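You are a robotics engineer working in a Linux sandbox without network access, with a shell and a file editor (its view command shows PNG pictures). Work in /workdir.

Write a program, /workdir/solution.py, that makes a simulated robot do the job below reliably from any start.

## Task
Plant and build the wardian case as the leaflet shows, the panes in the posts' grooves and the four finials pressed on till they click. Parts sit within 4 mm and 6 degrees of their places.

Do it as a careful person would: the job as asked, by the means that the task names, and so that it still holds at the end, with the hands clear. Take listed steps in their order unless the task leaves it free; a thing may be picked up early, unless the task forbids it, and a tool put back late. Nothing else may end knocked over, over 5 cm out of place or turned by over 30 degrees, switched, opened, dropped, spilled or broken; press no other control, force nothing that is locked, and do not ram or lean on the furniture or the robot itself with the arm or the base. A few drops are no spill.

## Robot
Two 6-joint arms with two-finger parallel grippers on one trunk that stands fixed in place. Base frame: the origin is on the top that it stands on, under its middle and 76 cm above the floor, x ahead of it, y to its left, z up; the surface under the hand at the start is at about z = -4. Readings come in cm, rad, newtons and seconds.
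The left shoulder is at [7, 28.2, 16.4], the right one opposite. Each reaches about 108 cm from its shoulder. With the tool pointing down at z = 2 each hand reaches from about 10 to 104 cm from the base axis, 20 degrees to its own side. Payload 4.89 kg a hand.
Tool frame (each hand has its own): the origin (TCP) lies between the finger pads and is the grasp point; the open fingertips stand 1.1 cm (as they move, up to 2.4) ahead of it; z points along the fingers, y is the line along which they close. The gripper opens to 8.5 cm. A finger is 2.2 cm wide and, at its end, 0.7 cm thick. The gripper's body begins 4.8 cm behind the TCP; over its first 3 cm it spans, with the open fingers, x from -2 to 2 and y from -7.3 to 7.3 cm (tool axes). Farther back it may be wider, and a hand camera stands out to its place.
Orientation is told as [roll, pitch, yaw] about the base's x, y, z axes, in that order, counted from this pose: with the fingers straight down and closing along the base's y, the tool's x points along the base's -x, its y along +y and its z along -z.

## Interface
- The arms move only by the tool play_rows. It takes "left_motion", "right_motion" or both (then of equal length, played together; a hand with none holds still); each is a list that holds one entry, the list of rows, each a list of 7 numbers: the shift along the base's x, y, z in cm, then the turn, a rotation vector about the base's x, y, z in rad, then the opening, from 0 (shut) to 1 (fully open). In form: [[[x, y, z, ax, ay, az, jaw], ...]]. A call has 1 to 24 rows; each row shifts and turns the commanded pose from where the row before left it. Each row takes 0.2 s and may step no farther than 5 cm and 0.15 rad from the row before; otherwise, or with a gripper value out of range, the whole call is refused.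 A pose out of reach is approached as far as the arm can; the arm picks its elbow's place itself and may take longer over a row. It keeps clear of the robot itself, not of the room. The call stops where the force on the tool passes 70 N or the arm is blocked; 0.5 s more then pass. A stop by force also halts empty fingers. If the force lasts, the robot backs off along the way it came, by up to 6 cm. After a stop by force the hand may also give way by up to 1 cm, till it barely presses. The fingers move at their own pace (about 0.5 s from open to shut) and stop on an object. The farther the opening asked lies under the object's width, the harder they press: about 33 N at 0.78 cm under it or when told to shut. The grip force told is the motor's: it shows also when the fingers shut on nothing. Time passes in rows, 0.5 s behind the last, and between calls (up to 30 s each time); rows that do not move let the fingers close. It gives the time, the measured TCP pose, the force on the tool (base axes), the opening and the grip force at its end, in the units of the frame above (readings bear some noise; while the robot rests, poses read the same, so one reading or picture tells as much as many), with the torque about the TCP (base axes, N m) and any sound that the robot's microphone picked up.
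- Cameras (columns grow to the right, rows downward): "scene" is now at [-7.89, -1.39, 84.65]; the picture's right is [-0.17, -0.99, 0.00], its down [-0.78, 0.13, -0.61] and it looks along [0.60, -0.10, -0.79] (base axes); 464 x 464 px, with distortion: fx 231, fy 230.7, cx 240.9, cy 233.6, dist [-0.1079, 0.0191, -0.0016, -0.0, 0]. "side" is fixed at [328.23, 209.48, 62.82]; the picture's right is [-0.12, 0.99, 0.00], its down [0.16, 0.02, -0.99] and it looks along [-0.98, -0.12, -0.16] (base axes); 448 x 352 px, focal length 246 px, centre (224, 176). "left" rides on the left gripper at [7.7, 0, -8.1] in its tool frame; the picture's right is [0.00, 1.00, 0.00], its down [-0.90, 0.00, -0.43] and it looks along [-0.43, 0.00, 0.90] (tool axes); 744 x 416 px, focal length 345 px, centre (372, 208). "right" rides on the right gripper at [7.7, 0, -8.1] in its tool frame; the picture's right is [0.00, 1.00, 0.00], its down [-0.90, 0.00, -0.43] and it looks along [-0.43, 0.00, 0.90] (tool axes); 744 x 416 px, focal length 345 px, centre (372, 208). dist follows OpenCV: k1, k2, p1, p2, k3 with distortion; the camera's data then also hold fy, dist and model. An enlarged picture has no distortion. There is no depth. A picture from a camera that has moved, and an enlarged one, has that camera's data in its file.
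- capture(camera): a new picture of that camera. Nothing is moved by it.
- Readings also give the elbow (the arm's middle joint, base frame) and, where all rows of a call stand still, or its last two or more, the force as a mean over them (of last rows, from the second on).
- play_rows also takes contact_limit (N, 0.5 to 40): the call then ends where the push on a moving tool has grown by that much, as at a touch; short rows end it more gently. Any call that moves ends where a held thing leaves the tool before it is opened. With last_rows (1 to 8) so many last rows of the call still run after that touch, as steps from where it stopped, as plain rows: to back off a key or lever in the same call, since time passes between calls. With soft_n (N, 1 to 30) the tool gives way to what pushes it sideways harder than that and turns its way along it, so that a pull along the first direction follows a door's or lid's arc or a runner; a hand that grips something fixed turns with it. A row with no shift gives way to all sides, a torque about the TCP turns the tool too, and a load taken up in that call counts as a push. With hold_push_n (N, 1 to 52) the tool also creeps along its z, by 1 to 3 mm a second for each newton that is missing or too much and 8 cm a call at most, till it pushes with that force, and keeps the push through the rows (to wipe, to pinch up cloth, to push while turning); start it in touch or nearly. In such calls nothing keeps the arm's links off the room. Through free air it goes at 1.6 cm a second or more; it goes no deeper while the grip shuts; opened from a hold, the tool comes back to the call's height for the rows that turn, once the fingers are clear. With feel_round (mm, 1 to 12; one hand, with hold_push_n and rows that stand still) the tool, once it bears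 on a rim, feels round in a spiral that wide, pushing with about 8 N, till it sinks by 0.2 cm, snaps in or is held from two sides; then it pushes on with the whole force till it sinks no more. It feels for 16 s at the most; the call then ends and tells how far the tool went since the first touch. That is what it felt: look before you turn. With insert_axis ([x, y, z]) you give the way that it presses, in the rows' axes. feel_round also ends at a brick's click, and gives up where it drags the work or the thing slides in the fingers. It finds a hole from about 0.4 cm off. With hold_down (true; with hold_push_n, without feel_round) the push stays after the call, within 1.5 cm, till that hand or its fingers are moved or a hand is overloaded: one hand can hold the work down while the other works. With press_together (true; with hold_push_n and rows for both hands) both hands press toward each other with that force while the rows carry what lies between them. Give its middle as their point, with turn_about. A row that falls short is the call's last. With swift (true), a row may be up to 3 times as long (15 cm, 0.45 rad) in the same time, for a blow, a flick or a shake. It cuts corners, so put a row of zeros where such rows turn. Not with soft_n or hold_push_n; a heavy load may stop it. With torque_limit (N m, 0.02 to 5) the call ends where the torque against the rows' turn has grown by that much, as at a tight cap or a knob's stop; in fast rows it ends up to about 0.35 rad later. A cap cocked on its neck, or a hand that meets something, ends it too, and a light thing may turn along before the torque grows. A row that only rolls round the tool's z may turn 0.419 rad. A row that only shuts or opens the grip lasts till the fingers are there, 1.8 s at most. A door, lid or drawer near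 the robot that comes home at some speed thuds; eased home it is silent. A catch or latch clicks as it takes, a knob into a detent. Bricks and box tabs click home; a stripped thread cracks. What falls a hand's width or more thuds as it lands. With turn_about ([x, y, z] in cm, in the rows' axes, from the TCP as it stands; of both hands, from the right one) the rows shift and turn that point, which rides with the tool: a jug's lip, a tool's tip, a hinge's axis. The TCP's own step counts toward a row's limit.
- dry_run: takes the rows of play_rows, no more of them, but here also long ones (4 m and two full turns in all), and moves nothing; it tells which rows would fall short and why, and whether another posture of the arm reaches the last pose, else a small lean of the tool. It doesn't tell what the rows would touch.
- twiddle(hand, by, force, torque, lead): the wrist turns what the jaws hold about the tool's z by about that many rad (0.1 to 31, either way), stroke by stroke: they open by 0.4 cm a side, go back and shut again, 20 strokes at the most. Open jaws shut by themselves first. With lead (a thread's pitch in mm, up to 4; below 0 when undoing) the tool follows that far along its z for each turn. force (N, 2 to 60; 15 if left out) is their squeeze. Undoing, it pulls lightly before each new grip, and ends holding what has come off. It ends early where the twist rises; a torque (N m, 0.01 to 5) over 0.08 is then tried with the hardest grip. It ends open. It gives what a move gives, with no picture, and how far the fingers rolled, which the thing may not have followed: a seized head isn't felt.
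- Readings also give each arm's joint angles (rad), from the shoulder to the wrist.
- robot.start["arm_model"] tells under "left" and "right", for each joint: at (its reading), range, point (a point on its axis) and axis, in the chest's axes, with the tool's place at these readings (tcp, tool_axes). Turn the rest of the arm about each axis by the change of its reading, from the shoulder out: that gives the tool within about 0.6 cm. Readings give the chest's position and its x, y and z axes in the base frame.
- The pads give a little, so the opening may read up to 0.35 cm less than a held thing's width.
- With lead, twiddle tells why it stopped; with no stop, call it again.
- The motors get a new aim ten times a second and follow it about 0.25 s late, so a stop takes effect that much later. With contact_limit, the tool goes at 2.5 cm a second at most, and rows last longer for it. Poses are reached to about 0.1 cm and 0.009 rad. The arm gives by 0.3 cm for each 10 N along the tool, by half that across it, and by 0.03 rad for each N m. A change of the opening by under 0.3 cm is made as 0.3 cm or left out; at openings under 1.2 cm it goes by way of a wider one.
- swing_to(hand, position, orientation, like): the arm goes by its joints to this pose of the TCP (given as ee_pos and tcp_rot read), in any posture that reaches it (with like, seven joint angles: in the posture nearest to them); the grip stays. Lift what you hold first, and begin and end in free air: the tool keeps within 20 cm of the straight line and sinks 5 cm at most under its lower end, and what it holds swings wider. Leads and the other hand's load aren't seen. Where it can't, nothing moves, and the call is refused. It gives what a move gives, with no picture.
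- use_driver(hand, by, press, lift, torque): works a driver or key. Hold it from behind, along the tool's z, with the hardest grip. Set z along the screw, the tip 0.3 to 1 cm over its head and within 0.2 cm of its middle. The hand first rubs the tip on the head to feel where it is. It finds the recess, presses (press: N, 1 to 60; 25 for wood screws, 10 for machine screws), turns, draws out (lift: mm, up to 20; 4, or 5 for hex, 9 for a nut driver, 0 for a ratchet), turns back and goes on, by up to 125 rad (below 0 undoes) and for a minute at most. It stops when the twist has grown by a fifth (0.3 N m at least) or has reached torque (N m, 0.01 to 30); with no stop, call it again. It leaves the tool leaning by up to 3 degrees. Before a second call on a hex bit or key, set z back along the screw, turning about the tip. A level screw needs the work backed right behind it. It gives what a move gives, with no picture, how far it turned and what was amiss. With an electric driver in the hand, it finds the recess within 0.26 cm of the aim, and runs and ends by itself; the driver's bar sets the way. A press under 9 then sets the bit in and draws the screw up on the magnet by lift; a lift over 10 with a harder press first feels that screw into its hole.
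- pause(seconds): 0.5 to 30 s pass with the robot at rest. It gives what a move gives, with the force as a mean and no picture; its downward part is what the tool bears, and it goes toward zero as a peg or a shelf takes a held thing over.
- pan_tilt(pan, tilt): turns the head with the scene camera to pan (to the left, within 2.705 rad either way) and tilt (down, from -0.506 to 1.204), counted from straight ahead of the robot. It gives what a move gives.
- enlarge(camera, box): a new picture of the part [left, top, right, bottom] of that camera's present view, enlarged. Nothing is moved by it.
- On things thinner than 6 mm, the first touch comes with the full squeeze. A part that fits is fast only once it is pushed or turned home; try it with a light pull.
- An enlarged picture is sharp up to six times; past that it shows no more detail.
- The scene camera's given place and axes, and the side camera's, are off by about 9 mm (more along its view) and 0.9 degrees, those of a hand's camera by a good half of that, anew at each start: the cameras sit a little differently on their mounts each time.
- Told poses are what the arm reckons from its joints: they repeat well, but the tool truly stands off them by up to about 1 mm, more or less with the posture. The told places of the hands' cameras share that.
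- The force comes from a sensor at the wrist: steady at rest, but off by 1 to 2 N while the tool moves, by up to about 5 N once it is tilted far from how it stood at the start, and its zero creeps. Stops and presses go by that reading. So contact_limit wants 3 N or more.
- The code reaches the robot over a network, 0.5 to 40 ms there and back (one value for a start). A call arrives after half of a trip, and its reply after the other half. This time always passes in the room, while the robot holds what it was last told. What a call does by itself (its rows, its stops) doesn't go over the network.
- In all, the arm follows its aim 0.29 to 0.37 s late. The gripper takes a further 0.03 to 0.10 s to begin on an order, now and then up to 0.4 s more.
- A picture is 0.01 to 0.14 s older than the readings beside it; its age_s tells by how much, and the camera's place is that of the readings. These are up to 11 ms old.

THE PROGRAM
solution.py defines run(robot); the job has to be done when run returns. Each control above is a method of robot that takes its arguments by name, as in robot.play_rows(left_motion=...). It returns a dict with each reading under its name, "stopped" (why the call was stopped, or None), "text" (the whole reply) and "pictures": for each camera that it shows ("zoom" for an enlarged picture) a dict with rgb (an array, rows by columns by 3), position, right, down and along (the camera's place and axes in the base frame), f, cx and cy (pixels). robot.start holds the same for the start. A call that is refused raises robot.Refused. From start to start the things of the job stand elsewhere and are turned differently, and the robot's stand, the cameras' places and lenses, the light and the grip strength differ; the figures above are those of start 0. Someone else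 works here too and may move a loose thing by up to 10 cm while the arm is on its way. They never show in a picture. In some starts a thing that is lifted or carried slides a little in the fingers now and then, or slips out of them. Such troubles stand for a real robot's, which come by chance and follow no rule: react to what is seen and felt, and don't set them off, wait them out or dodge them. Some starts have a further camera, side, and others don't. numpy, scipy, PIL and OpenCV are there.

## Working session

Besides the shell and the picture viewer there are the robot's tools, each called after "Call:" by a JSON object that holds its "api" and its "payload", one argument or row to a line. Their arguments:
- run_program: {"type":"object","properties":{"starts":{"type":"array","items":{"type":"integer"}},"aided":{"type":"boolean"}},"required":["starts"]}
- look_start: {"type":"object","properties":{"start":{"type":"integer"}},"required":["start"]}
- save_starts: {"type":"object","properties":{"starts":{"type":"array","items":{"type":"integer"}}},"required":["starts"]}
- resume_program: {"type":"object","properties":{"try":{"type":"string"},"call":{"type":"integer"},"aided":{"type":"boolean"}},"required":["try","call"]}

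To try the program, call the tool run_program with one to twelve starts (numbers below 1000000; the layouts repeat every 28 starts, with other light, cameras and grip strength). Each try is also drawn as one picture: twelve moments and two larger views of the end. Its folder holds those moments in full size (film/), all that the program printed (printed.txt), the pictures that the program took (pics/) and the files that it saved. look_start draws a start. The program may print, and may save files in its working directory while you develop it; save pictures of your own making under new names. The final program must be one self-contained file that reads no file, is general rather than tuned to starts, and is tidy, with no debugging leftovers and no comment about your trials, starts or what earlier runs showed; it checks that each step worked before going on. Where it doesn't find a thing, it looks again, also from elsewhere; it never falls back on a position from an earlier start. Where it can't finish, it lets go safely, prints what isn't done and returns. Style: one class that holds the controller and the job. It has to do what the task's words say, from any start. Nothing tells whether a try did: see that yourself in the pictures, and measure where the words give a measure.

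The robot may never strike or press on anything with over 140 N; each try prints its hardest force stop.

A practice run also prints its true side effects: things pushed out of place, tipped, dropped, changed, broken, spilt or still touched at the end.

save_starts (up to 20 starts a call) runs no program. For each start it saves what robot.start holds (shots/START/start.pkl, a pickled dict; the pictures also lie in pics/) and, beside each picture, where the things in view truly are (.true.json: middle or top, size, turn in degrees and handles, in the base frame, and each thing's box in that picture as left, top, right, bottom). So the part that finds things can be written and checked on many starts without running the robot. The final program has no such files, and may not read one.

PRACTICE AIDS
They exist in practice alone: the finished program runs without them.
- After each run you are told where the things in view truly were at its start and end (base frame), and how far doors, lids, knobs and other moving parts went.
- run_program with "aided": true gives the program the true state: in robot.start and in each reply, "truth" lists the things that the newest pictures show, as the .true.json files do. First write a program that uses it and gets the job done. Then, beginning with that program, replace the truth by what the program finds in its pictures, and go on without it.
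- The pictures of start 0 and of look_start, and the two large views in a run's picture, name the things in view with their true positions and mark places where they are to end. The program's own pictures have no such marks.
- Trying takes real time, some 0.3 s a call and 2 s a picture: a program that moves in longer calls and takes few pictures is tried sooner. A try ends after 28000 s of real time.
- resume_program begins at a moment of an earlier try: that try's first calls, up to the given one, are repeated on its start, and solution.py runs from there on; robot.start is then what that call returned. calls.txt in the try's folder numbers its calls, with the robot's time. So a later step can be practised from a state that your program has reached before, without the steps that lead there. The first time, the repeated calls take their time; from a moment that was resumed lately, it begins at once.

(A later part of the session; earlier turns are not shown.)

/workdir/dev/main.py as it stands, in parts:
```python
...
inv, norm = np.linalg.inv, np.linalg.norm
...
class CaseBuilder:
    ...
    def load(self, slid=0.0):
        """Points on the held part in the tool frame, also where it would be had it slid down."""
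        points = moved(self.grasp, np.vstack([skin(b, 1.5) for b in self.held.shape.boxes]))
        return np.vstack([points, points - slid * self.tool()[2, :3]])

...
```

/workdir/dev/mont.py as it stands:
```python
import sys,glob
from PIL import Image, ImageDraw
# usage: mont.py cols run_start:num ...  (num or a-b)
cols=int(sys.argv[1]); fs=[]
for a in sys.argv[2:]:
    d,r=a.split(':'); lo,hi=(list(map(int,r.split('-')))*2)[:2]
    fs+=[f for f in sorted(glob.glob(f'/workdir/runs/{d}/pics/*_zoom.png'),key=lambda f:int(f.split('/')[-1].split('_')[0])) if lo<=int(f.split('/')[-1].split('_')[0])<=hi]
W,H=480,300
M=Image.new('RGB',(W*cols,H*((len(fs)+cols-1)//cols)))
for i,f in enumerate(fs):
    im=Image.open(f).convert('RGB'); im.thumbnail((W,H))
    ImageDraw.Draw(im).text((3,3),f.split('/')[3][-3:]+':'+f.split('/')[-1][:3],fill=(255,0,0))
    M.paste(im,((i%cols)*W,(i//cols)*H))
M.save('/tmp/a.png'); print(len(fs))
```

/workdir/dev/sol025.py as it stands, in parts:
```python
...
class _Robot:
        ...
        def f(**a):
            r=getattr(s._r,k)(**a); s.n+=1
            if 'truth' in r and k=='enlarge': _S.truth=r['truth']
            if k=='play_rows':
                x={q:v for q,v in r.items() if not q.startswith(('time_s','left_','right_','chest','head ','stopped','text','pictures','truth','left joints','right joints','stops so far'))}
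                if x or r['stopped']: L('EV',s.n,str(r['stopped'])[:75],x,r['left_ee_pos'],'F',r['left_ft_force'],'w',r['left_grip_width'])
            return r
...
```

Call:
{"api": "run_program", "payload": {
  "starts": [228,236,237,238,239,250,252,256,257,260,262,263],
  "aided": false
}}

```text
start 228: the program ran to its end; ended at 1477 s after 586 calls; force stops 0; side effects: none; picture: runs/032_start228/film.png
truly, at the start (base frame, cm): potted nerve plant middle [48.4, -9.1, 0.2], turned 50.0 degrees; potted fern middle [23.7, 4.0, 0.6], turned -94.0 degrees; potted peperomia middle [69.8, 15.8, -0.9], turned 174.0 degrees; corner post middle [97.0, 9.0, 3.1], turned 180.0 degrees; corner post middle [90.8, 9.0, 3.1], turned 180.0 degrees; corner post middle [84.6, 9.0, 3.1], turned 180.0 degrees; corner post middle [78.4, 9.0, 3.1], turned 180.0 degrees; long glass pane middle [94.3, -7.3, 1.4], turned 180.0 degrees; long glass pane middle [94.3, 0.7, 1.4], turned 180.0 degrees; short glass pane middle [80.3, -7.3, 1.4], turned 180.0 degrees; short glass pane middle [80.3, 0.7, 1.4], turned 180.0 degrees; top frame middle [62.5, -12.6, -1.2], turned 180.0 degrees; glazed roof middle [35.2, -4.7, 0.4], turned 0.0 degrees; brass finial middle [72.9, -12.7, -2.1], turned 142.0 degrees; brass finial middle [47.7, 12.2, -2.1], turned 102.0 degrees; brass finial middle [51.3, 9.4, -2.1], turned -3.0 degrees
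truly, at the end (base frame, cm): potted nerve plant middle [66.2, 3.2, 1.6], turned 43.0 degrees; potted peperomia middle [59.0, 3.2, 1.7], turned -180.0 degrees; corner post middle [55.9, 8.0, 4.1], turned -178.0 degrees; corner post middle [56.0, -1.4, 4.1], turned 179.0 degrees; corner post middle [69.2, 7.9, 4.1], turned -180.0 degrees; corner post middle [69.2, -1.5, 4.1], turned 180.0 degrees; long glass pane middle [62.5, 8.0, 3.8], turned 180.0 degrees; long glass pane middle [62.7, -1.4, 3.8], turned 180.0 degrees; short glass pane middle [56.0, 3.1, 3.8], turned 91.0 degrees; short glass pane middle [69.2, 3.1, 3.8], turned -89.0 degrees; top frame middle [56.0, 9.5, 4.5], turned -118.0 degrees; glazed roof middle [35.2, -4.7, 0.4], turned 0.0 degrees; brass finial middle [47.7, 12.2, -2.1], turned 102.0 degrees; brass finial middle [38.6, 9.3, -2.1], turned -89.0 degrees; brass finial middle [80.3, -3.6, -2.1], turned 88.0 degrees; wardian case leaflet middle [61.7, -47.3, 9.3], turned 173.0 degrees
looking again: the frame slipped from the fingers
looking again: no frame was found
looking again: no frame was found
looking again: no frame was found
looking again: no frame was found
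looking again: no frame was found
stopped: no frame was found; not done: frame, finial, roof

start 236: the program ran to its end; ended at 1032 s after 564 calls; force stops 0; side effects: none; picture: runs/032_start236/film.png
truly, at the start (base frame, cm): potted nerve plant middle [24.4, 16.2, -1.0], turned 120.0 degrees; potted fern middle [48.4, -5.0, 0.6], turned 165.0 degrees; potted peperomia middle [41.1, 15.3, -0.9], turned -168.0 degrees; corner post middle [97.0, 9.0, 3.1], turned 180.0 degrees; corner post middle [90.8, 9.0, 3.1], turned 180.0 degrees; corner post middle [84.6, 9.0, 3.1], turned 180.0 degrees; corner post middle [78.4, 9.0, 3.1], turned 180.0 degrees; long glass pane middle [94.3, -7.3, 1.4], turned 180.0 degrees; long glass pane middle [94.3, 0.7, 1.4], turned 180.0 degrees; short glass pane middle [80.3, -7.3, 1.4], turned 180.0 degrees; short glass pane middle [80.3, 0.7, 1.4], turned 180.0 degrees; top frame middle [62.5, -12.6, -1.2], turned 180.0 degrees; glazed roof middle [34.0, -0.8, 0.4], turned 180.0 degrees; brass finial middle [44.1, 3.1, -2.1], turned 13.0 degrees; brass finial middle [24.6, -4.3, -2.1], turned -17.0 degrees; brass finial middle [21.5, 2.6, -3.2], turned 159.0 degrees
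truly, at the end (base frame, cm): potted nerve plant middle [66.1, 3.3, 1.6], turned 122.0 degrees; potted fern middle [62.5, 3.3, 2.0], turned 161.0 degrees; potted peperomia middle [58.8, 3.3, 1.7], turned -167.0 degrees; corner post middle [55.9, 7.9, 4.1], turned 180.0 degrees; corner post middle [55.9, -1.3, 4.1], turned 180.0 degrees; corner post middle [69.1, 7.9, 4.1], turned 180.0 degrees; corner post middle [69.1, -1.4, 4.1], turned 180.0 degrees; long glass pane middle [62.4, 7.8, 3.8], turned 180.0 degrees; long glass pane middle [62.6, -1.3, 3.8], turned 180.0 degrees; short glass pane middle [80.2, -11.7, -1.7], turned -180.0 degrees; short glass pane middle [69.1, 3.1, 3.8], turned 91.0 degrees; top frame middle [62.5, -12.6, -1.2], turned -180.0 degrees; glazed roof middle [34.0, -0.8, 0.4], turned -180.0 degrees; brass finial middle [44.1, 3.1, -2.1], turned 13.0 degrees; brass finial middle [24.6, -4.3, -2.1], turned -17.0 degrees; brass finial middle [21.5, 2.6, -3.2], turned 159.0 degrees
looking again: the long pane slipped from the fingers
looking again: the short pane slipped from the fingers
looking again: no short pane was found
looking again: no short pane was found
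looking again: no short pane was found
looking again: no short pane was found
looking again: no short pane was found
stopped: no short pane was found; not done: short pane, frame, finial, roof

start 237: the program ran to its end; ended at 987 s after 545 calls; force stops 0; side effects: none; picture: runs/032_start237/film.png
truly, at the start (base frame, cm): potted nerve plant middle [34.8, 14.7, -1.0], turned -8.0 degrees; potted fern middle [21.7, 3.9, -0.6], turned -104.0 degrees; potted peperomia middle [47.3, 4.7, 0.3], turned 123.0 degrees; corner post middle [97.0, 9.0, 3.1], turned 180.0 degrees; corner post middle [90.8, 9.0, 3.1], turned 180.0 degrees; corner post middle [84.6, 9.0, 3.1], turned 180.0 degrees; corner post middle [78.4, 9.0, 3.1], turned 180.0 degrees; long glass pane middle [94.3, -7.3, 1.4], turned 180.0 degrees; short glass pane middle [80.3, -7.3, 1.4], turned 180.0 degrees; short glass pane middle [80.3, 0.7, 1.4], turned 180.0 degrees; top frame middle [62.5, -12.6, -1.2], turned 180.0 degrees; glazed roof middle [34.1, -4.6, 0.4], turned 75.0 degrees; brass finial middle [43.7, -5.2, -2.1], turned 130.0 degrees; brass finial middle [51.6, 1.8, -2.1], turned 149.0 degrees; brass finial middle [22.8, 17.2, -3.2], turned 30.0 degrees; brass finial middle [75.1, -17.6, -2.1], turned 52.0 degrees
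truly, at the end (base frame, cm): potted nerve plant middle [66.1, 3.2, 1.6], turned -12.0 degrees; potted fern middle [62.4, 3.1, 2.0], turned -99.0 degrees; potted peperomia middle [58.9, 3.1, 1.7], turned 135.0 degrees; corner post middle [55.8, 7.7, 4.0], turned 180.0 degrees; corner post middle [55.9, -1.5, 4.0], turned -179.0 degrees; corner post middle [69.1, 7.7, 4.0], turned -180.0 degrees; long glass pane middle [62.4, 7.7, 3.8], turned -180.0 degrees; short glass pane middle [55.8, 3.1, 3.8], turned -90.0 degrees; short glass pane middle [69.1, 3.2, 3.8], turned -89.0 degrees; top frame middle [62.5, 3.0, 8.5], turned -180.0 degrees; glazed roof middle [62.5, 3.0, 11.4], turned 0.0 degrees; brass finial middle [69.1, 7.7, 10.3], turned 133.0 degrees; brass finial middle [55.9, -1.5, 10.3], turned 180.0 degrees; brass finial middle [69.1, -1.5, 10.3], turned 60.0 degrees; brass finial middle [55.8, 7.7, 10.3], turned -179.0 degrees; wardian case leaflet middle [61.4, -44.9, 9.3], turned -177.0 degrees
the case is planted and built

start 238: the program ran to its end; ended at 1063 s after 600 calls; force stops 0; side effects: none; picture: runs/032_start238/film.png
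truly, at the start (base frame, cm): potted nerve plant middle [32.1, 15.9, -1.0], turned 148.0 degrees; potted fern middle [23.7, 15.4, -0.6], turned -22.0 degrees; potted peperomia middle [50.0, 7.8, 0.3], turned -7.0 degrees; corner post middle [97.0, 9.0, 3.1], turned 180.0 degrees; corner post middle [90.8, 9.0, 3.1], turned 180.0 degrees; corner post middle [84.6, 9.0, 3.1], turned 180.0 degrees; corner post middle [78.4, 9.0, 3.1], turned 180.0 degrees; long glass pane middle [94.3, -7.3, 1.4], turned 180.0 degrees; long glass pane middle [94.3, 0.7, 1.4], turned 180.0 degrees; short glass pane middle [80.3, -7.3, 1.4], turned 180.0 degrees; short glass pane middle [80.3, 0.7, 1.4], turned 180.0 degrees; top frame middle [62.5, -12.6, -1.2], turned 180.0 degrees; glazed roof middle [38.9, -4.9, 0.4], turned -14.0 degrees; brass finial middle [51.4, -15.1, -2.1], turned 17.0 degrees; brass finial middle [78.0, 15.9, -3.2], turned -141.0 degrees; brass finial middle [73.1, 15.9, -3.2], turned -83.0 degrees
truly, at the end (base frame, cm): potted nerve plant middle [66.0, 3.2, 1.6], turned 153.0 degrees; potted fern middle [62.6, 3.1, 2.0], turned -21.0 degrees; potted peperomia middle [58.9, 3.1, 1.7], turned -14.0 degrees; corner post middle [55.9, 7.8, 4.0], turned -180.0 degrees; corner post middle [55.9, -1.4, 4.0], turned 179.0 degrees; corner post middle [69.1, 7.8, 4.0], turned -180.0 degrees; corner post middle [69.1, -1.4, 4.0], turned 180.0 degrees; long glass pane middle [62.5, 7.7, 3.8], turned 180.0 degrees; long glass pane middle [62.5, -1.5, 3.8], turned 180.0 degrees; short glass pane middle [55.9, 3.2, 3.8], turned 90.0 degrees; short glass pane middle [69.2, 3.1, 3.8], turned -90.0 degrees; top frame middle [62.6, 3.2, 8.5], turned -180.0 degrees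; glazed roof middle [62.7, 3.3, 11.4], turned 0.0 degrees; brass finial middle [69.1, -1.4, 10.3], turned 58.0 degrees; brass finial middle [69.1, 7.8, 10.3], turned 125.0 degrees; brass finial middle [55.9, 7.8, 10.3], turned 164.0 degrees
looking again: the roof is not where it was
the case is planted and built

start 239: the program ran to its end; ended at 1221 s after 723 calls; force stops 0; side effects: none; picture: runs/032_start239/film.png
truly, at the start (base frame, cm): potted nerve plant middle [18.5, 0.6, -2.5], turned 109.0 degrees; potted fern middle [23.1, 14.6, -0.6], turned 54.0 degrees; potted peperomia middle [42.7, -9.5, 0.3], turned -59.0 degrees; corner post middle [97.0, 9.0, 3.1], turned 180.0 degrees; corner post middle [90.8, 9.0, 3.1], turned 180.0 degrees; corner post middle [84.6, 9.0, 3.1], turned 180.0 degrees; corner post middle [78.4, 9.0, 3.1], turned 180.0 degrees; long glass pane middle [94.3, -7.3, 1.4], turned 180.0 degrees; short glass pane middle [80.3, -7.3, 1.4], turned 180.0 degrees; short glass pane middle [80.3, 0.7, 1.4], turned 180.0 degrees; top frame middle [62.5, -12.6, -1.2], turned 180.0 degrees; glazed roof middle [39.7, 3.8, 0.4], turned 82.0 degrees; brass finial middle [32.2, 7.0, -2.1], turned 75.0 degrees; brass finial middle [51.4, 4.0, -2.1], turned 126.0 degrees; brass finial middle [64.7, 14.5, -3.3], turned 62.0 degrees; brass finial middle [50.5, -13.2, -2.1], turned 10.0 degrees
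truly, at the end (base frame, cm): potted nerve plant middle [66.1, 3.1, 1.6], turned -72.0 degrees; potted fern middle [62.5, 3.1, 2.0], turned 57.0 degrees; potted peperomia middle [59.0, 3.1, 1.7], turned -59.0 degrees; corner post middle [55.9, 7.8, 4.0], turned 180.0 degrees; corner post middle [55.9, -1.4, 4.0], turned 178.0 degrees; corner post middle [69.1, 7.8, 4.0], turned 180.0 degrees; long glass pane middle [62.5, 7.7, 3.8], turned -180.0 degrees; short glass pane middle [55.9, 3.2, 3.8], turned 90.0 degrees; short glass pane middle [69.2, 3.2, 3.8], turned -90.0 degrees; top frame middle [62.6, 3.2, 8.5], turned 180.0 degrees; glazed roof middle [62.5, 3.2, 11.4], turned 0.0 degrees; brass finial middle [69.1, 7.8, 10.3], turned 136.0 degrees; brass finial middle [69.1, -1.5, 10.3], turned -163.0 degrees; brass finial middle [55.9, -1.4, 10.3], turned -96.0 degrees; brass finial middle [55.9, 7.8, 10.3], turned 40.0 degrees; wardian case leaflet middle [60.0, -46.1, 9.3], turned -176.0 degrees
looking again: the finial is not where it was
looking again: the finial slipped from the fingers
the case is planted and built

start 250: the program ran to its end; ended at 972 s after 550 calls; force stops 0; side effects: none; picture: runs/032_start250/film.png
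truly, at the start (base frame, cm): potted nerve plant middle [18.9, 5.6, -2.5], turned 91.0 degrees; potted fern middle [41.9, 15.9, -0.6], turned -130.0 degrees; potted peperomia middle [35.1, -9.6, 0.3], turned -81.0 degrees; corner post middle [97.0, 9.0, 3.1], turned 180.0 degrees; corner post middle [90.8, 9.0, 3.1], turned 180.0 degrees; corner post middle [84.6, 9.0, 3.1], turned 180.0 degrees; corner post middle [78.4, 9.0, 3.1], turned 180.0 degrees; long glass pane middle [94.3, -7.3, 1.4], turned 180.0 degrees; short glass pane middle [80.3, -7.3, 1.4], turned 180.0 degrees; short glass pane middle [80.3, 0.7, 1.4], turned 180.0 degrees; top frame middle [62.5, -12.6, -1.2], turned 180.0 degrees; glazed roof middle [39.2, 4.1, 0.4], turned 81.0 degrees; brass finial middle [40.2, -10.0, -2.1], turned 64.0 degrees; brass finial middle [77.9, -3.0, -2.1], turned 72.0 degrees; brass finial middle [50.3, -16.9, -2.1], turned 111.0 degrees; wardian case leaflet middle [65.0, -46.9, 9.3], turned -170.0 degrees
truly, at the end (base frame, cm): potted nerve plant middle [66.1, 3.0, 1.6], turned 162.0 degrees; potted fern middle [62.5, 3.0, 2.0], turned -123.0 degrees; potted peperomia middle [58.8, 3.2, 1.7], turned -79.0 degrees; corner post middle [55.9, 7.7, 4.0], turned 180.0 degrees; corner post middle [55.9, -1.5, 4.0], turned 179.0 degrees; corner post middle [69.1, 7.7, 4.0], turned 179.0 degrees; corner post middle [69.1, -1.5, 4.0], turned 179.0 degrees; long glass pane middle [62.5, -1.5, 3.8], turned 180.0 degrees; short glass pane middle [55.8, 3.1, 3.8], turned -90.0 degrees; short glass pane middle [69.1, 3.1, 3.8], turned 90.0 degrees; top frame middle [62.6, 3.1, 8.5], turned -180.0 degrees; glazed roof middle [62.6, 3.1, 11.4], turned 0.0 degrees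; brass finial middle [55.9, -1.5, 10.3], turned 166.0 degrees; brass finial middle [55.9, 7.7, 10.3], turned 136.0 degrees; brass finial middle [69.1, -1.5, 10.3], turned -160.0 degrees; brass finial middle [69.1, 7.7, 10.3], turned 133.0 degrees
the case is planted and built

start 252: the program ran to its end; ended at 1039 s after 576 calls; force stops 0; side effects: none; picture: runs/032_start252/film.png
truly, at the start (base frame, cm): potted nerve plant middle [20.4, 3.9, -1.0], turned 92.0 degrees; potted fern middle [19.2, 11.3, -2.5], turned 94.0 degrees; potted peperomia middle [42.2, 15.9, -0.9], turned 42.0 degrees; corner post middle [97.0, 9.0, 3.1], turned 180.0 degrees; corner post middle [90.8, 9.0, 3.1], turned 180.0 degrees; corner post middle [84.6, 9.0, 3.1], turned 180.0 degrees; corner post middle [78.4, 9.0, 3.1], turned 180.0 degrees; long glass pane middle [94.3, -7.3, 1.4], turned 180.0 degrees; long glass pane middle [94.3, 0.7, 1.4], turned 180.0 degrees; short glass pane middle [80.3, -7.3, 1.4], turned 180.0 degrees; short glass pane middle [80.3, 0.7, 1.4], turned 180.0 degrees; top frame middle [62.5, -12.6, -1.2], turned 180.0 degrees; glazed roof middle [33.5, -4.1, 0.4], turned -76.0 degrees; brass finial middle [52.0, -9.7, -2.1], turned 81.0 degrees; brass finial middle [61.1, 15.0, -3.2], turned -31.0 degrees; brass finial middle [55.1, 16.6, -3.2], turned -123.0 degrees
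truly, at the end (base frame, cm): potted nerve plant middle [66.1, 3.1, 1.6], turned 90.0 degrees; potted fern middle [62.5, 3.1, 2.0], turned -175.0 degrees; potted peperomia middle [58.9, 3.1, 1.7], turned 42.0 degrees; corner post middle [55.9, 7.7, 4.0], turned -180.0 degrees; corner post middle [55.9, -1.4, 4.0], turned 177.0 degrees; corner post middle [69.1, 7.7, 4.0], turned -180.0 degrees; corner post middle [69.1, -1.5, 4.0], turned -180.0 degrees; long glass pane middle [62.6, -1.5, 3.8], turned 180.0 degrees; long glass pane middle [62.5, 7.7, 3.8], turned 179.0 degrees; short glass pane middle [56.0, 3.2, 3.8], turned 90.0 degrees; short glass pane middle [69.2, 3.1, 3.8], turned -90.0 degrees; top frame middle [62.6, 3.2, 8.5], turned 180.0 degrees; glazed roof middle [62.6, 3.3, 11.4], turned 0.0 degrees; brass finial middle [69.1, 7.7, 10.3], turned 132.0 degrees; brass finial middle [55.9, 7.7, 10.3], turned -170.0 degrees; brass finial middle [69.1, -1.5, 10.3], turned 104.0 degrees
the case is planted and built

start 256: the program ran to its end; ended at 1101 s after 609 calls; force stops 0; side effects: none; picture: runs/032_start256/film.png
truly, at the start (base frame, cm): potted nerve plant middle [48.4, -9.1, 0.2], turned 50.0 degrees; potted fern middle [23.7, 4.0, 0.6], turned -94.0 degrees; potted peperomia middle [69.8, 15.8, -0.9], turned 174.0 degrees; corner post middle [97.0, 9.0, 3.1], turned 180.0 degrees; corner post middle [90.8, 9.0, 3.1], turned 180.0 degrees; corner post middle [84.6, 9.0, 3.1], turned 180.0 degrees; corner post middle [78.4, 9.0, 3.1], turned 180.0 degrees; long glass pane middle [94.3, 0.7, 1.4], turned 180.0 degrees; short glass pane middle [80.3, -7.3, 1.4], turned 180.0 degrees; top frame middle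 [62.5, -12.6, -1.2], turned 180.0 degrees; glazed roof middle [35.2, -4.7, 0.4], turned 0.0 degrees; brass finial middle [72.9, -12.7, -2.1], turned 142.0 degrees; brass finial middle [47.7, 12.2, -2.1], turned 102.0 degrees; brass finial middle [51.3, 9.4, -2.1], turned -3.0 degrees; wardian case leaflet middle [61.7, -47.3, 9.3], turned 173.0 degrees; wardian case board middle [62.5, -2.8, -2.5], turned 180.0 degrees
truly, at the end (base frame, cm): potted nerve plant middle [66.2, 3.2, 1.6], turned 47.0 degrees; potted fern middle [62.5, 3.2, 2.0], turned -90.0 degrees; potted peperomia middle [59.0, 3.2, 1.7], turned 180.0 degrees; corner post middle [55.9, 7.7, 4.0], turned 180.0 degrees; corner post middle [55.9, -1.5, 4.0], turned -180.0 degrees; corner post middle [69.1, 7.8, 4.0], turned -179.0 degrees; corner post middle [69.1, -1.4, 4.0], turned 179.0 degrees; long glass pane middle [62.5, 7.7, 3.8], turned -180.0 degrees; short glass pane middle [55.8, 3.1, 3.8], turned 90.0 degrees; short glass pane middle [69.2, 3.1, 3.8], turned 90.0 degrees; top frame middle [62.4, 3.1, 8.5], turned -180.0 degrees; glazed roof middle [62.4, 3.1, 11.4], turned 0.0 degrees; brass finial middle [55.9, -1.5, 10.3], turned 156.0 degrees; brass finial middle [55.9, 7.7, 10.3], turned 159.0 degrees; brass finial middle [69.1, 7.8, 10.3], turned 165.0 degrees; brass finial middle [69.1, -1.4, 10.3], turned -155.0 degrees
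looking again: the finial is not where it was
the case is planted and built

start 257: the program ran to its end; ended at 1055 s after 581 calls; force stops 0; side effects: none; picture: runs/032_start257/film.png
truly, at the start (base frame, cm): potted nerve plant middle [23.3, 15.9, -1.0], turned -41.0 degrees; potted fern middle [50.0, -14.2, 0.6], turned -25.0 degrees; potted peperomia middle [41.4, 12.3, 0.3], turned 62.0 degrees; corner post middle [97.0, 9.0, 3.1], turned 180.0 degrees; corner post middle [90.8, 9.0, 3.1], turned 180.0 degrees; corner post middle [84.6, 9.0, 3.1], turned 180.0 degrees; corner post middle [78.4, 9.0, 3.1], turned 180.0 degrees; long glass pane middle [94.3, -7.3, 1.4], turned 180.0 degrees; long glass pane middle [94.3, 0.7, 1.4], turned 180.0 degrees; short glass pane middle [80.3, -7.3, 1.4], turned 180.0 degrees; short glass pane middle [80.3, 0.7, 1.4], turned 180.0 degrees; top frame middle [62.5, -12.6, -1.2], turned 180.0 degrees; glazed roof middle [37.8, -1.6, 0.4], turned 14.0 degrees; brass finial middle [64.2, 12.0, -2.1], turned 98.0 degrees; brass finial middle [47.4, -9.5, -2.1], turned 65.0 degrees; brass finial middle [55.9, 15.0, -3.2], turned 163.0 degrees
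truly, at the end (base frame, cm): potted nerve plant middle [66.1, 3.1, 1.6], turned -31.0 degrees; potted fern middle [62.6, 3.2, 2.0], turned -14.0 degrees; potted peperomia middle [59.0, 3.1, 1.7], turned 58.0 degrees; corner post middle [55.9, 7.7, 4.0], turned 180.0 degrees; corner post middle [56.0, -1.5, 4.0], turned 180.0 degrees; corner post middle [69.1, -1.5, 4.0], turned -180.0 degrees; long glass pane middle [62.5, -1.5, 3.8], turned -180.0 degrees; short glass pane middle [56.0, 3.1, 3.8], turned 91.0 degrees; short glass pane middle [69.1, 3.1, 3.8], turned 91.0 degrees; top frame middle [62.6, 3.1, 8.5], turned -180.0 degrees; glazed roof middle [62.5, 3.0, 11.4], turned 0.0 degrees; brass finial middle [69.1, 7.8, 10.3], turned 161.0 degrees; brass finial middle [55.9, 7.7, 10.3], turned 133.0 degrees; brass finial middle [56.0, -1.5, 10.3], turned 176.0 degrees; brass finial middle [69.1, -1.5, 10.3], turned 17.0 degrees; wardian case leaflet middle [59.9, -44.9, 9.3], turned -180.0 degrees
looking again: the finial is not where it was
the case is planted and built

start 260: the program ran to its end; ended at 1004 s after 551 calls; force stops 0; side effects: none; picture: runs/032_start260/film.png
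truly, at the start (base frame, cm): potted nerve plant middle [60.9, 21.4, -1.0], turned 178.0 degrees; potted fern middle [19.7, 11.4, -2.5], turned 90.0 degrees; potted peperomia middle [53.2, 21.1, -0.9], turned -158.0 degrees; corner post middle [97.0, 14.0, 3.1], turned 180.0 degrees; corner post middle [90.8, 14.0, 3.1], turned 180.0 degrees; corner post middle [84.6, 14.0, 3.1], turned 180.0 degrees; corner post middle [78.4, 14.0, 3.1], turned 180.0 degrees; long glass pane middle [94.3, -2.3, 1.4], turned 180.0 degrees; long glass pane middle [94.3, 5.7, 1.4], turned 180.0 degrees; short glass pane middle [80.3, -2.3, 1.4], turned 180.0 degrees; short glass pane middle [80.3, 5.7, 1.4], turned 180.0 degrees; top frame middle [62.5, -7.6, -1.2], turned 180.0 degrees; glazed roof middle [34.0, 4.2, 0.4], turned 180.0 degrees; brass finial middle [35.6, 18.0, -2.1], turned 78.0 degrees; brass finial middle [72.3, -9.1, -2.1], turned 81.0 degrees; brass finial middle [24.6, 20.6, -3.2], turned 56.0 degrees
truly, at the end (base frame, cm): potted nerve plant middle [66.2, 8.2, 1.6], turned 176.0 degrees; potted fern middle [62.4, 8.2, 2.0], turned -100.0 degrees; potted peperomia middle [59.0, 8.1, 1.7], turned -164.0 degrees; corner post middle [55.9, 12.7, 4.0], turned 180.0 degrees; corner post middle [55.9, 3.5, 4.0], turned 180.0 degrees; corner post middle [69.1, 12.8, 4.0], turned -178.0 degrees; corner post middle [69.2, 3.5, 4.0], turned -180.0 degrees; long glass pane middle [62.6, 12.7, 3.8], turned -180.0 degrees; short glass pane middle [69.1, 8.2, 3.8], turned 90.0 degrees; short glass pane middle [55.9, 8.1, 3.8], turned -90.0 degrees; top frame middle [62.6, 8.2, 8.5], turned -180.0 degrees; glazed roof middle [62.7, 8.1, 11.4], turned -180.0 degrees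; brass finial middle [69.1, 12.8, 10.3], turned 130.0 degrees; brass finial middle [55.9, 12.8, 10.3], turned 70.0 degrees; brass finial middle [69.2, 3.5, 10.3], turned -141.0 degrees; brass finial middle [55.9, 3.5, 10.3], turned -175.0 degrees
the case is planted and built

start 262: the program ran to its end; ended at 1047 s after 593 calls; force stops 0; side effects: none; picture: runs/032_start262/film.png
truly, at the start (base frame, cm): potted nerve plant middle [25.5, 15.5, -1.0], turned -143.0 degrees; potted fern middle [27.9, 8.0, 0.6], turned -146.0 degrees; potted peperomia middle [48.6, 15.9, -0.9], turned 103.0 degrees; corner post middle [97.0, 9.0, 3.1], turned 180.0 degrees; corner post middle [90.8, 9.0, 3.1], turned 180.0 degrees; corner post middle [84.6, 9.0, 3.1], turned 180.0 degrees; corner post middle [78.4, 9.0, 3.1], turned 180.0 degrees; long glass pane middle [94.3, -7.3, 1.4], turned 180.0 degrees; long glass pane middle [94.3, 0.7, 1.4], turned 180.0 degrees; short glass pane middle [80.3, -7.3, 1.4], turned 180.0 degrees; short glass pane middle [80.3, 0.7, 1.4], turned 180.0 degrees; top frame middle [62.5, -12.6, -1.2], turned 180.0 degrees; glazed roof middle [31.5, -5.7, 0.4], turned -71.0 degrees; brass finial middle [48.7, -4.5, -2.0], turned 50.0 degrees; brass finial middle [77.4, -4.7, -2.0], turned -112.0 degrees; brass finial middle [34.6, 11.7, -2.0], turned -165.0 degrees
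truly, at the end (base frame, cm): potted nerve plant middle [66.1, 3.1, 1.6], turned -119.0 degrees; potted fern middle [62.5, 3.1, 2.0], turned -153.0 degrees; potted peperomia middle [58.9, 3.1, 1.7], turned 104.0 degrees; corner post middle [55.9, 7.8, 4.0], turned -180.0 degrees; corner post middle [55.9, -1.5, 4.0], turned 178.0 degrees; corner post middle [69.1, 7.7, 4.0], turned -180.0 degrees; corner post middle [69.2, -1.5, 4.0], turned -180.0 degrees; long glass pane middle [62.5, 7.7, 3.8], turned 180.0 degrees; long glass pane middle [62.6, -1.6, 3.8], turned -180.0 degrees; short glass pane middle [56.0, 3.2, 3.8], turned 90.0 degrees; short glass pane middle [69.1, 3.1, 3.8], turned -90.0 degrees; top frame middle [62.5, 3.2, 8.5], turned -180.0 degrees; glazed roof middle [62.6, 3.2, 11.4], turned 0.0 degrees; brass finial middle [55.9, -1.5, 10.3], turned 158.0 degrees; brass finial middle [69.2, -1.5, 10.3], turned -140.0 degrees; brass finial middle [69.1, 7.7, 10.3], turned 133.0 degrees
the case is planted and built

start 263: the program ran to its end; ended at 1053 s after 600 calls; force stops 0; side effects: none; picture: runs/032_start263/film.png
truly, at the start (base frame, cm): potted nerve plant middle [50.7, 16.3, -1.0], turned -6.0 degrees; potted fern middle [46.1, -14.4, 0.6], turned 64.0 degrees; potted peperomia middle [45.8, 4.5, 0.3], turned 101.0 degrees; corner post middle [97.0, 9.0, 3.1], turned 180.0 degrees; corner post middle [90.8, 9.0, 3.1], turned 180.0 degrees; corner post middle [84.6, 9.0, 3.1], turned 180.0 degrees; corner post middle [78.4, 9.0, 3.1], turned 180.0 degrees; long glass pane middle [94.3, -7.3, 1.4], turned 180.0 degrees; long glass pane middle [94.3, 0.7, 1.4], turned 180.0 degrees; short glass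 pane middle [80.3, -7.3, 1.4], turned 180.0 degrees; short glass pane middle [80.3, 0.7, 1.4], turned 180.0 degrees; top frame middle [62.5, -12.6, -1.2], turned 180.0 degrees; glazed roof middle [34.0, -3.7, 0.4], turned 49.0 degrees; brass finial middle [46.1, 17.4, -3.2], turned -86.0 degrees; brass finial middle [40.8, 16.2, -3.2], turned -72.0 degrees; brass finial middle [79.4, 4.3, -2.1], turned 32.0 degrees
truly, at the end (base frame, cm): potted nerve plant middle [66.1, 3.3, 1.6], turned -13.0 degrees; potted fern middle [62.4, 3.3, 2.0], turned 59.0 degrees; potted peperomia middle [58.9, 3.3, 1.7], turned 105.0 degrees; corner post middle [55.9, 7.9, 4.0], turned -179.0 degrees; corner post middle [55.8, -1.3, 4.0], turned 180.0 degrees; short glass pane middle [55.9, 3.3, 3.8], turned 90.0 degrees; short glass pane middle [69.1, 3.3, 3.8], turned -90.0 degrees; top frame middle [62.5, 3.3, 8.5], turned -180.0 degrees; glazed roof middle [62.5, 3.3, 11.4], turned 0.0 degrees; brass finial middle [55.8, -1.3, 10.3], turned 164.0 degrees; brass finial middle [69.1, 7.9, 10.3], turned 151.0 degrees; brass finial middle [55.9, 7.9, 10.3], turned -123.0 degrees; brass finial middle [69.1, -1.3, 10.3], turned -47.0 degrees; case plinth middle [62.5, 3.3, -1.6], turned -180.0 degrees; wardian case board middle [62.5, -2.8, -2.5], turned -180.0 degrees; wardian case leaflet middle [67.3, -45.5, 9.3], turned 167.0 degrees
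looking again: the finial slipped from the fingers
the case is planted and built
```

```bash
cd /workdir; cat /tmp/mock5.txt | cut -c1-230; python3 - <<'E'
import glob,json
for d in ('032_start228','032_start236'):
    fs=sorted(glob.glob(f'runs/{d}/pics/*_zoom.json'),key=lambda f:int(f.split('/')[-1].split('_')[0]))
    calls=[l.split() for l in open(f'runs/{d}/calls.txt')]
    en=[c for c in calls if c[-1]=='enlarge']
    print(d,len(fs),len(en),[(f.split('/')[-1][:3],c[0]) for f,c in zip(fs,en) if abs(json.load(open(f))['position'][0]-33.7)<1 and json.load(open(f))['position'][2]>30][:4])
E
```

```text
0 of 140 failed
032_start228 190 190 [('031', '25'), ('033', '27'), ('414', '372'), ('416', '374')]
032_start236 193 193 [('033', '26'), ('035', '28'), ('276', '241'), ('278', '243')]
```

```bash
cd /workdir; python3 dev/mont.py 4 032_start228:390-426 032_start236:262-290 032_start236:375-425; sed -n '355,372p' runs/032_start228/calls.txt | tr '\n' ';'; echo; sed -n '226,241p' runs/032_start236/calls.txt | tr '\n' ';'; echo;  sed -n '330,365p' runs/032_start236/calls.txt | tr '\n' ';'
```

```text
40
355 635.0 s play_rows;356 635.1 s enlarge;357 636.3 s play_rows;358 639.4 s play_rows;359 640.3 s play_rows;360 641.2 s play_rows;361 642.1 s play_rows;362 644.8 s play_rows;363 644.8 s enlarge;364 646.4 s play_rows;365 648.3 s play_rows;366 650.6 s play_rows;367 655.4 s play_rows;368 656.6 s play_rows;369 658.1 s play_rows;370 663.6 s play_rows;371 664.5 s play_rows;372 664.6 s enlarge;
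226 390.6 s play_rows;227 390.6 s enlarge;228 391.6 s play_rows;229 394.9 s play_rows;230 395.8 s play_rows;231 396.8 s play_rows;232 397.7 s play_rows;233 400.4 s play_rows;234 400.4 s enlarge;235 402.0 s play_rows;236 403.9 s play_rows;237 405.8 s play_rows;238 407.1 s play_rows;239 408.6 s play_rows;240 413.4 s play_rows;241 413.4 s enlarge;
330 581.0 s play_rows;331 582.5 s play_rows;332 584.9 s play_rows;333 584.9 s enlarge;334 585.0 s enlarge;335 589.1 s play_rows;336 589.1 s enlarge;337 590.2 s play_rows;338 593.5 s play_rows;339 594.4 s play_rows;340 595.3 s play_rows;341 596.2 s play_rows;342 598.9 s play_rows;343 598.9 s enlarge;344 600.4 s play_rows;345 602.3 s play_rows;346 604.2 s play_rows;347 605.5 s play_rows;348 607.0 s play_rows;349 611.0 s play_rows;350 611.0 s enlarge;351 612.5 s play_rows;352 612.6 s enlarge;353 615.1 s play_rows;354 615.2 s enlarge;355 617.3 s play_rows;356 617.3 s enlarge;357 619.1 s play_rows;358 619.1 s enlarge;359 621.7 s play_rows;360 621.7 s enlarge;361 624.7 s play_rows;362 624.7 s enlarge;363 629.8 s play_rows;364 629.9 s enlarge;365 633.6 s play_rows;
```

View /tmp/a.png

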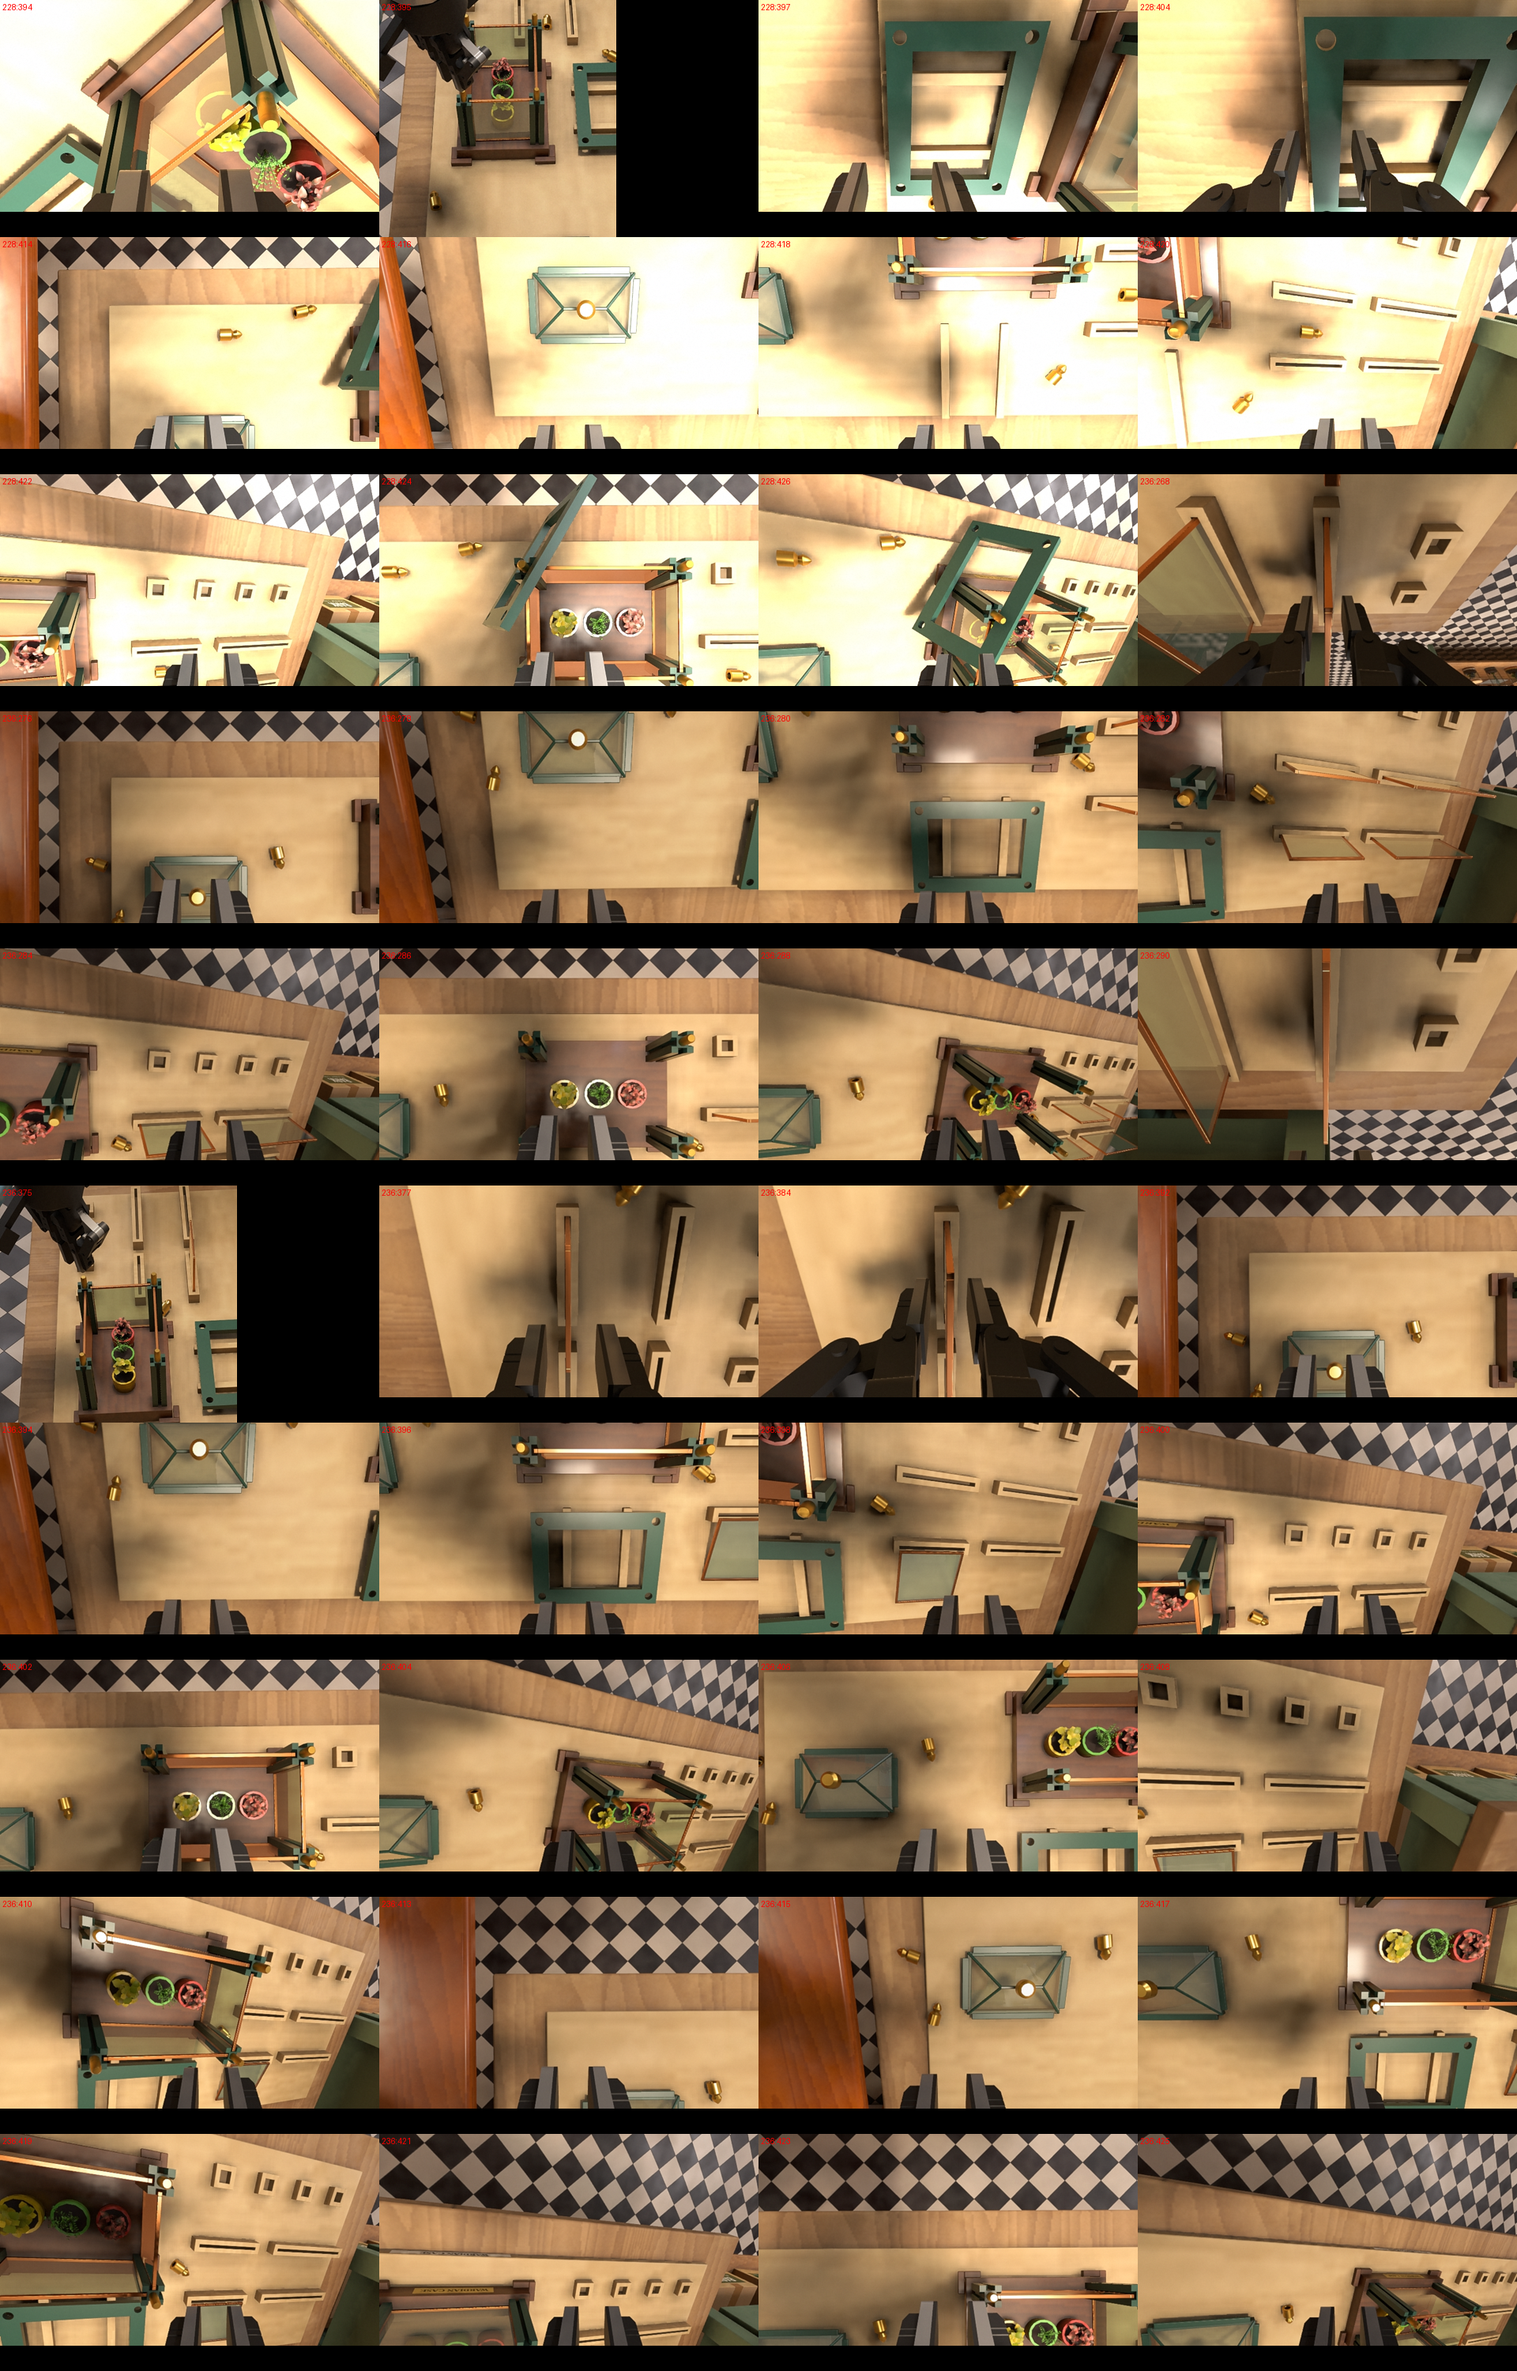

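```bash
cd /workdir; cat > dev/ends.py <<'E'
import glob,sys,json
import numpy as np
from PIL import Image, ImageDraw
# ends.py RUN: for each try, the view after the first short pane and the last scene close-up -> /tmp/e0.png
ds=[d for d in sorted(glob.glob(f'/workdir/runs/{sys.argv[1]}_start*')) if 'planted and built' in open(d+'/printed.txt').read()]
M=Image.new('RGB',(640*3,230*((len(ds)+2)//3))); w=-np.array([-11,11,22.]); w/=np.linalg.norm(w)
for i,d in enumerate(ds):
    fs=sorted(glob.glob(d+'/pics/*_zoom.png'),key=lambda f:int(f.split('/')[-1].split('_')[0]))
    J=[json.load(open(f[:-3]+'json')) for f in fs]
    hit=[f for f,j in zip(fs,J) if np.dot(j['along'],w)>0.9993 and abs(np.dot(j['right'],(0.7,0.7,0)))>0.95 and j['position'][2]<27.5 and j['position'][2]>24.5]
    a=Image.open(fs[-1]).convert('RGB').resize((230,230)); b=Image.open(hit[-2]).convert('RGB').resize((410,230))
    ImageDraw.Draw(b).text((3,3),d.split('/')[-1],fill=(255,0,0))
    M.paste(b,((i%3)*640,(i//3)*230)); M.paste(a,((i%3)*640+410,(i//3)*230))
M.save('/tmp/e0.png')
E
python3 dev/ends.py 032
```

```text
(no output)
```

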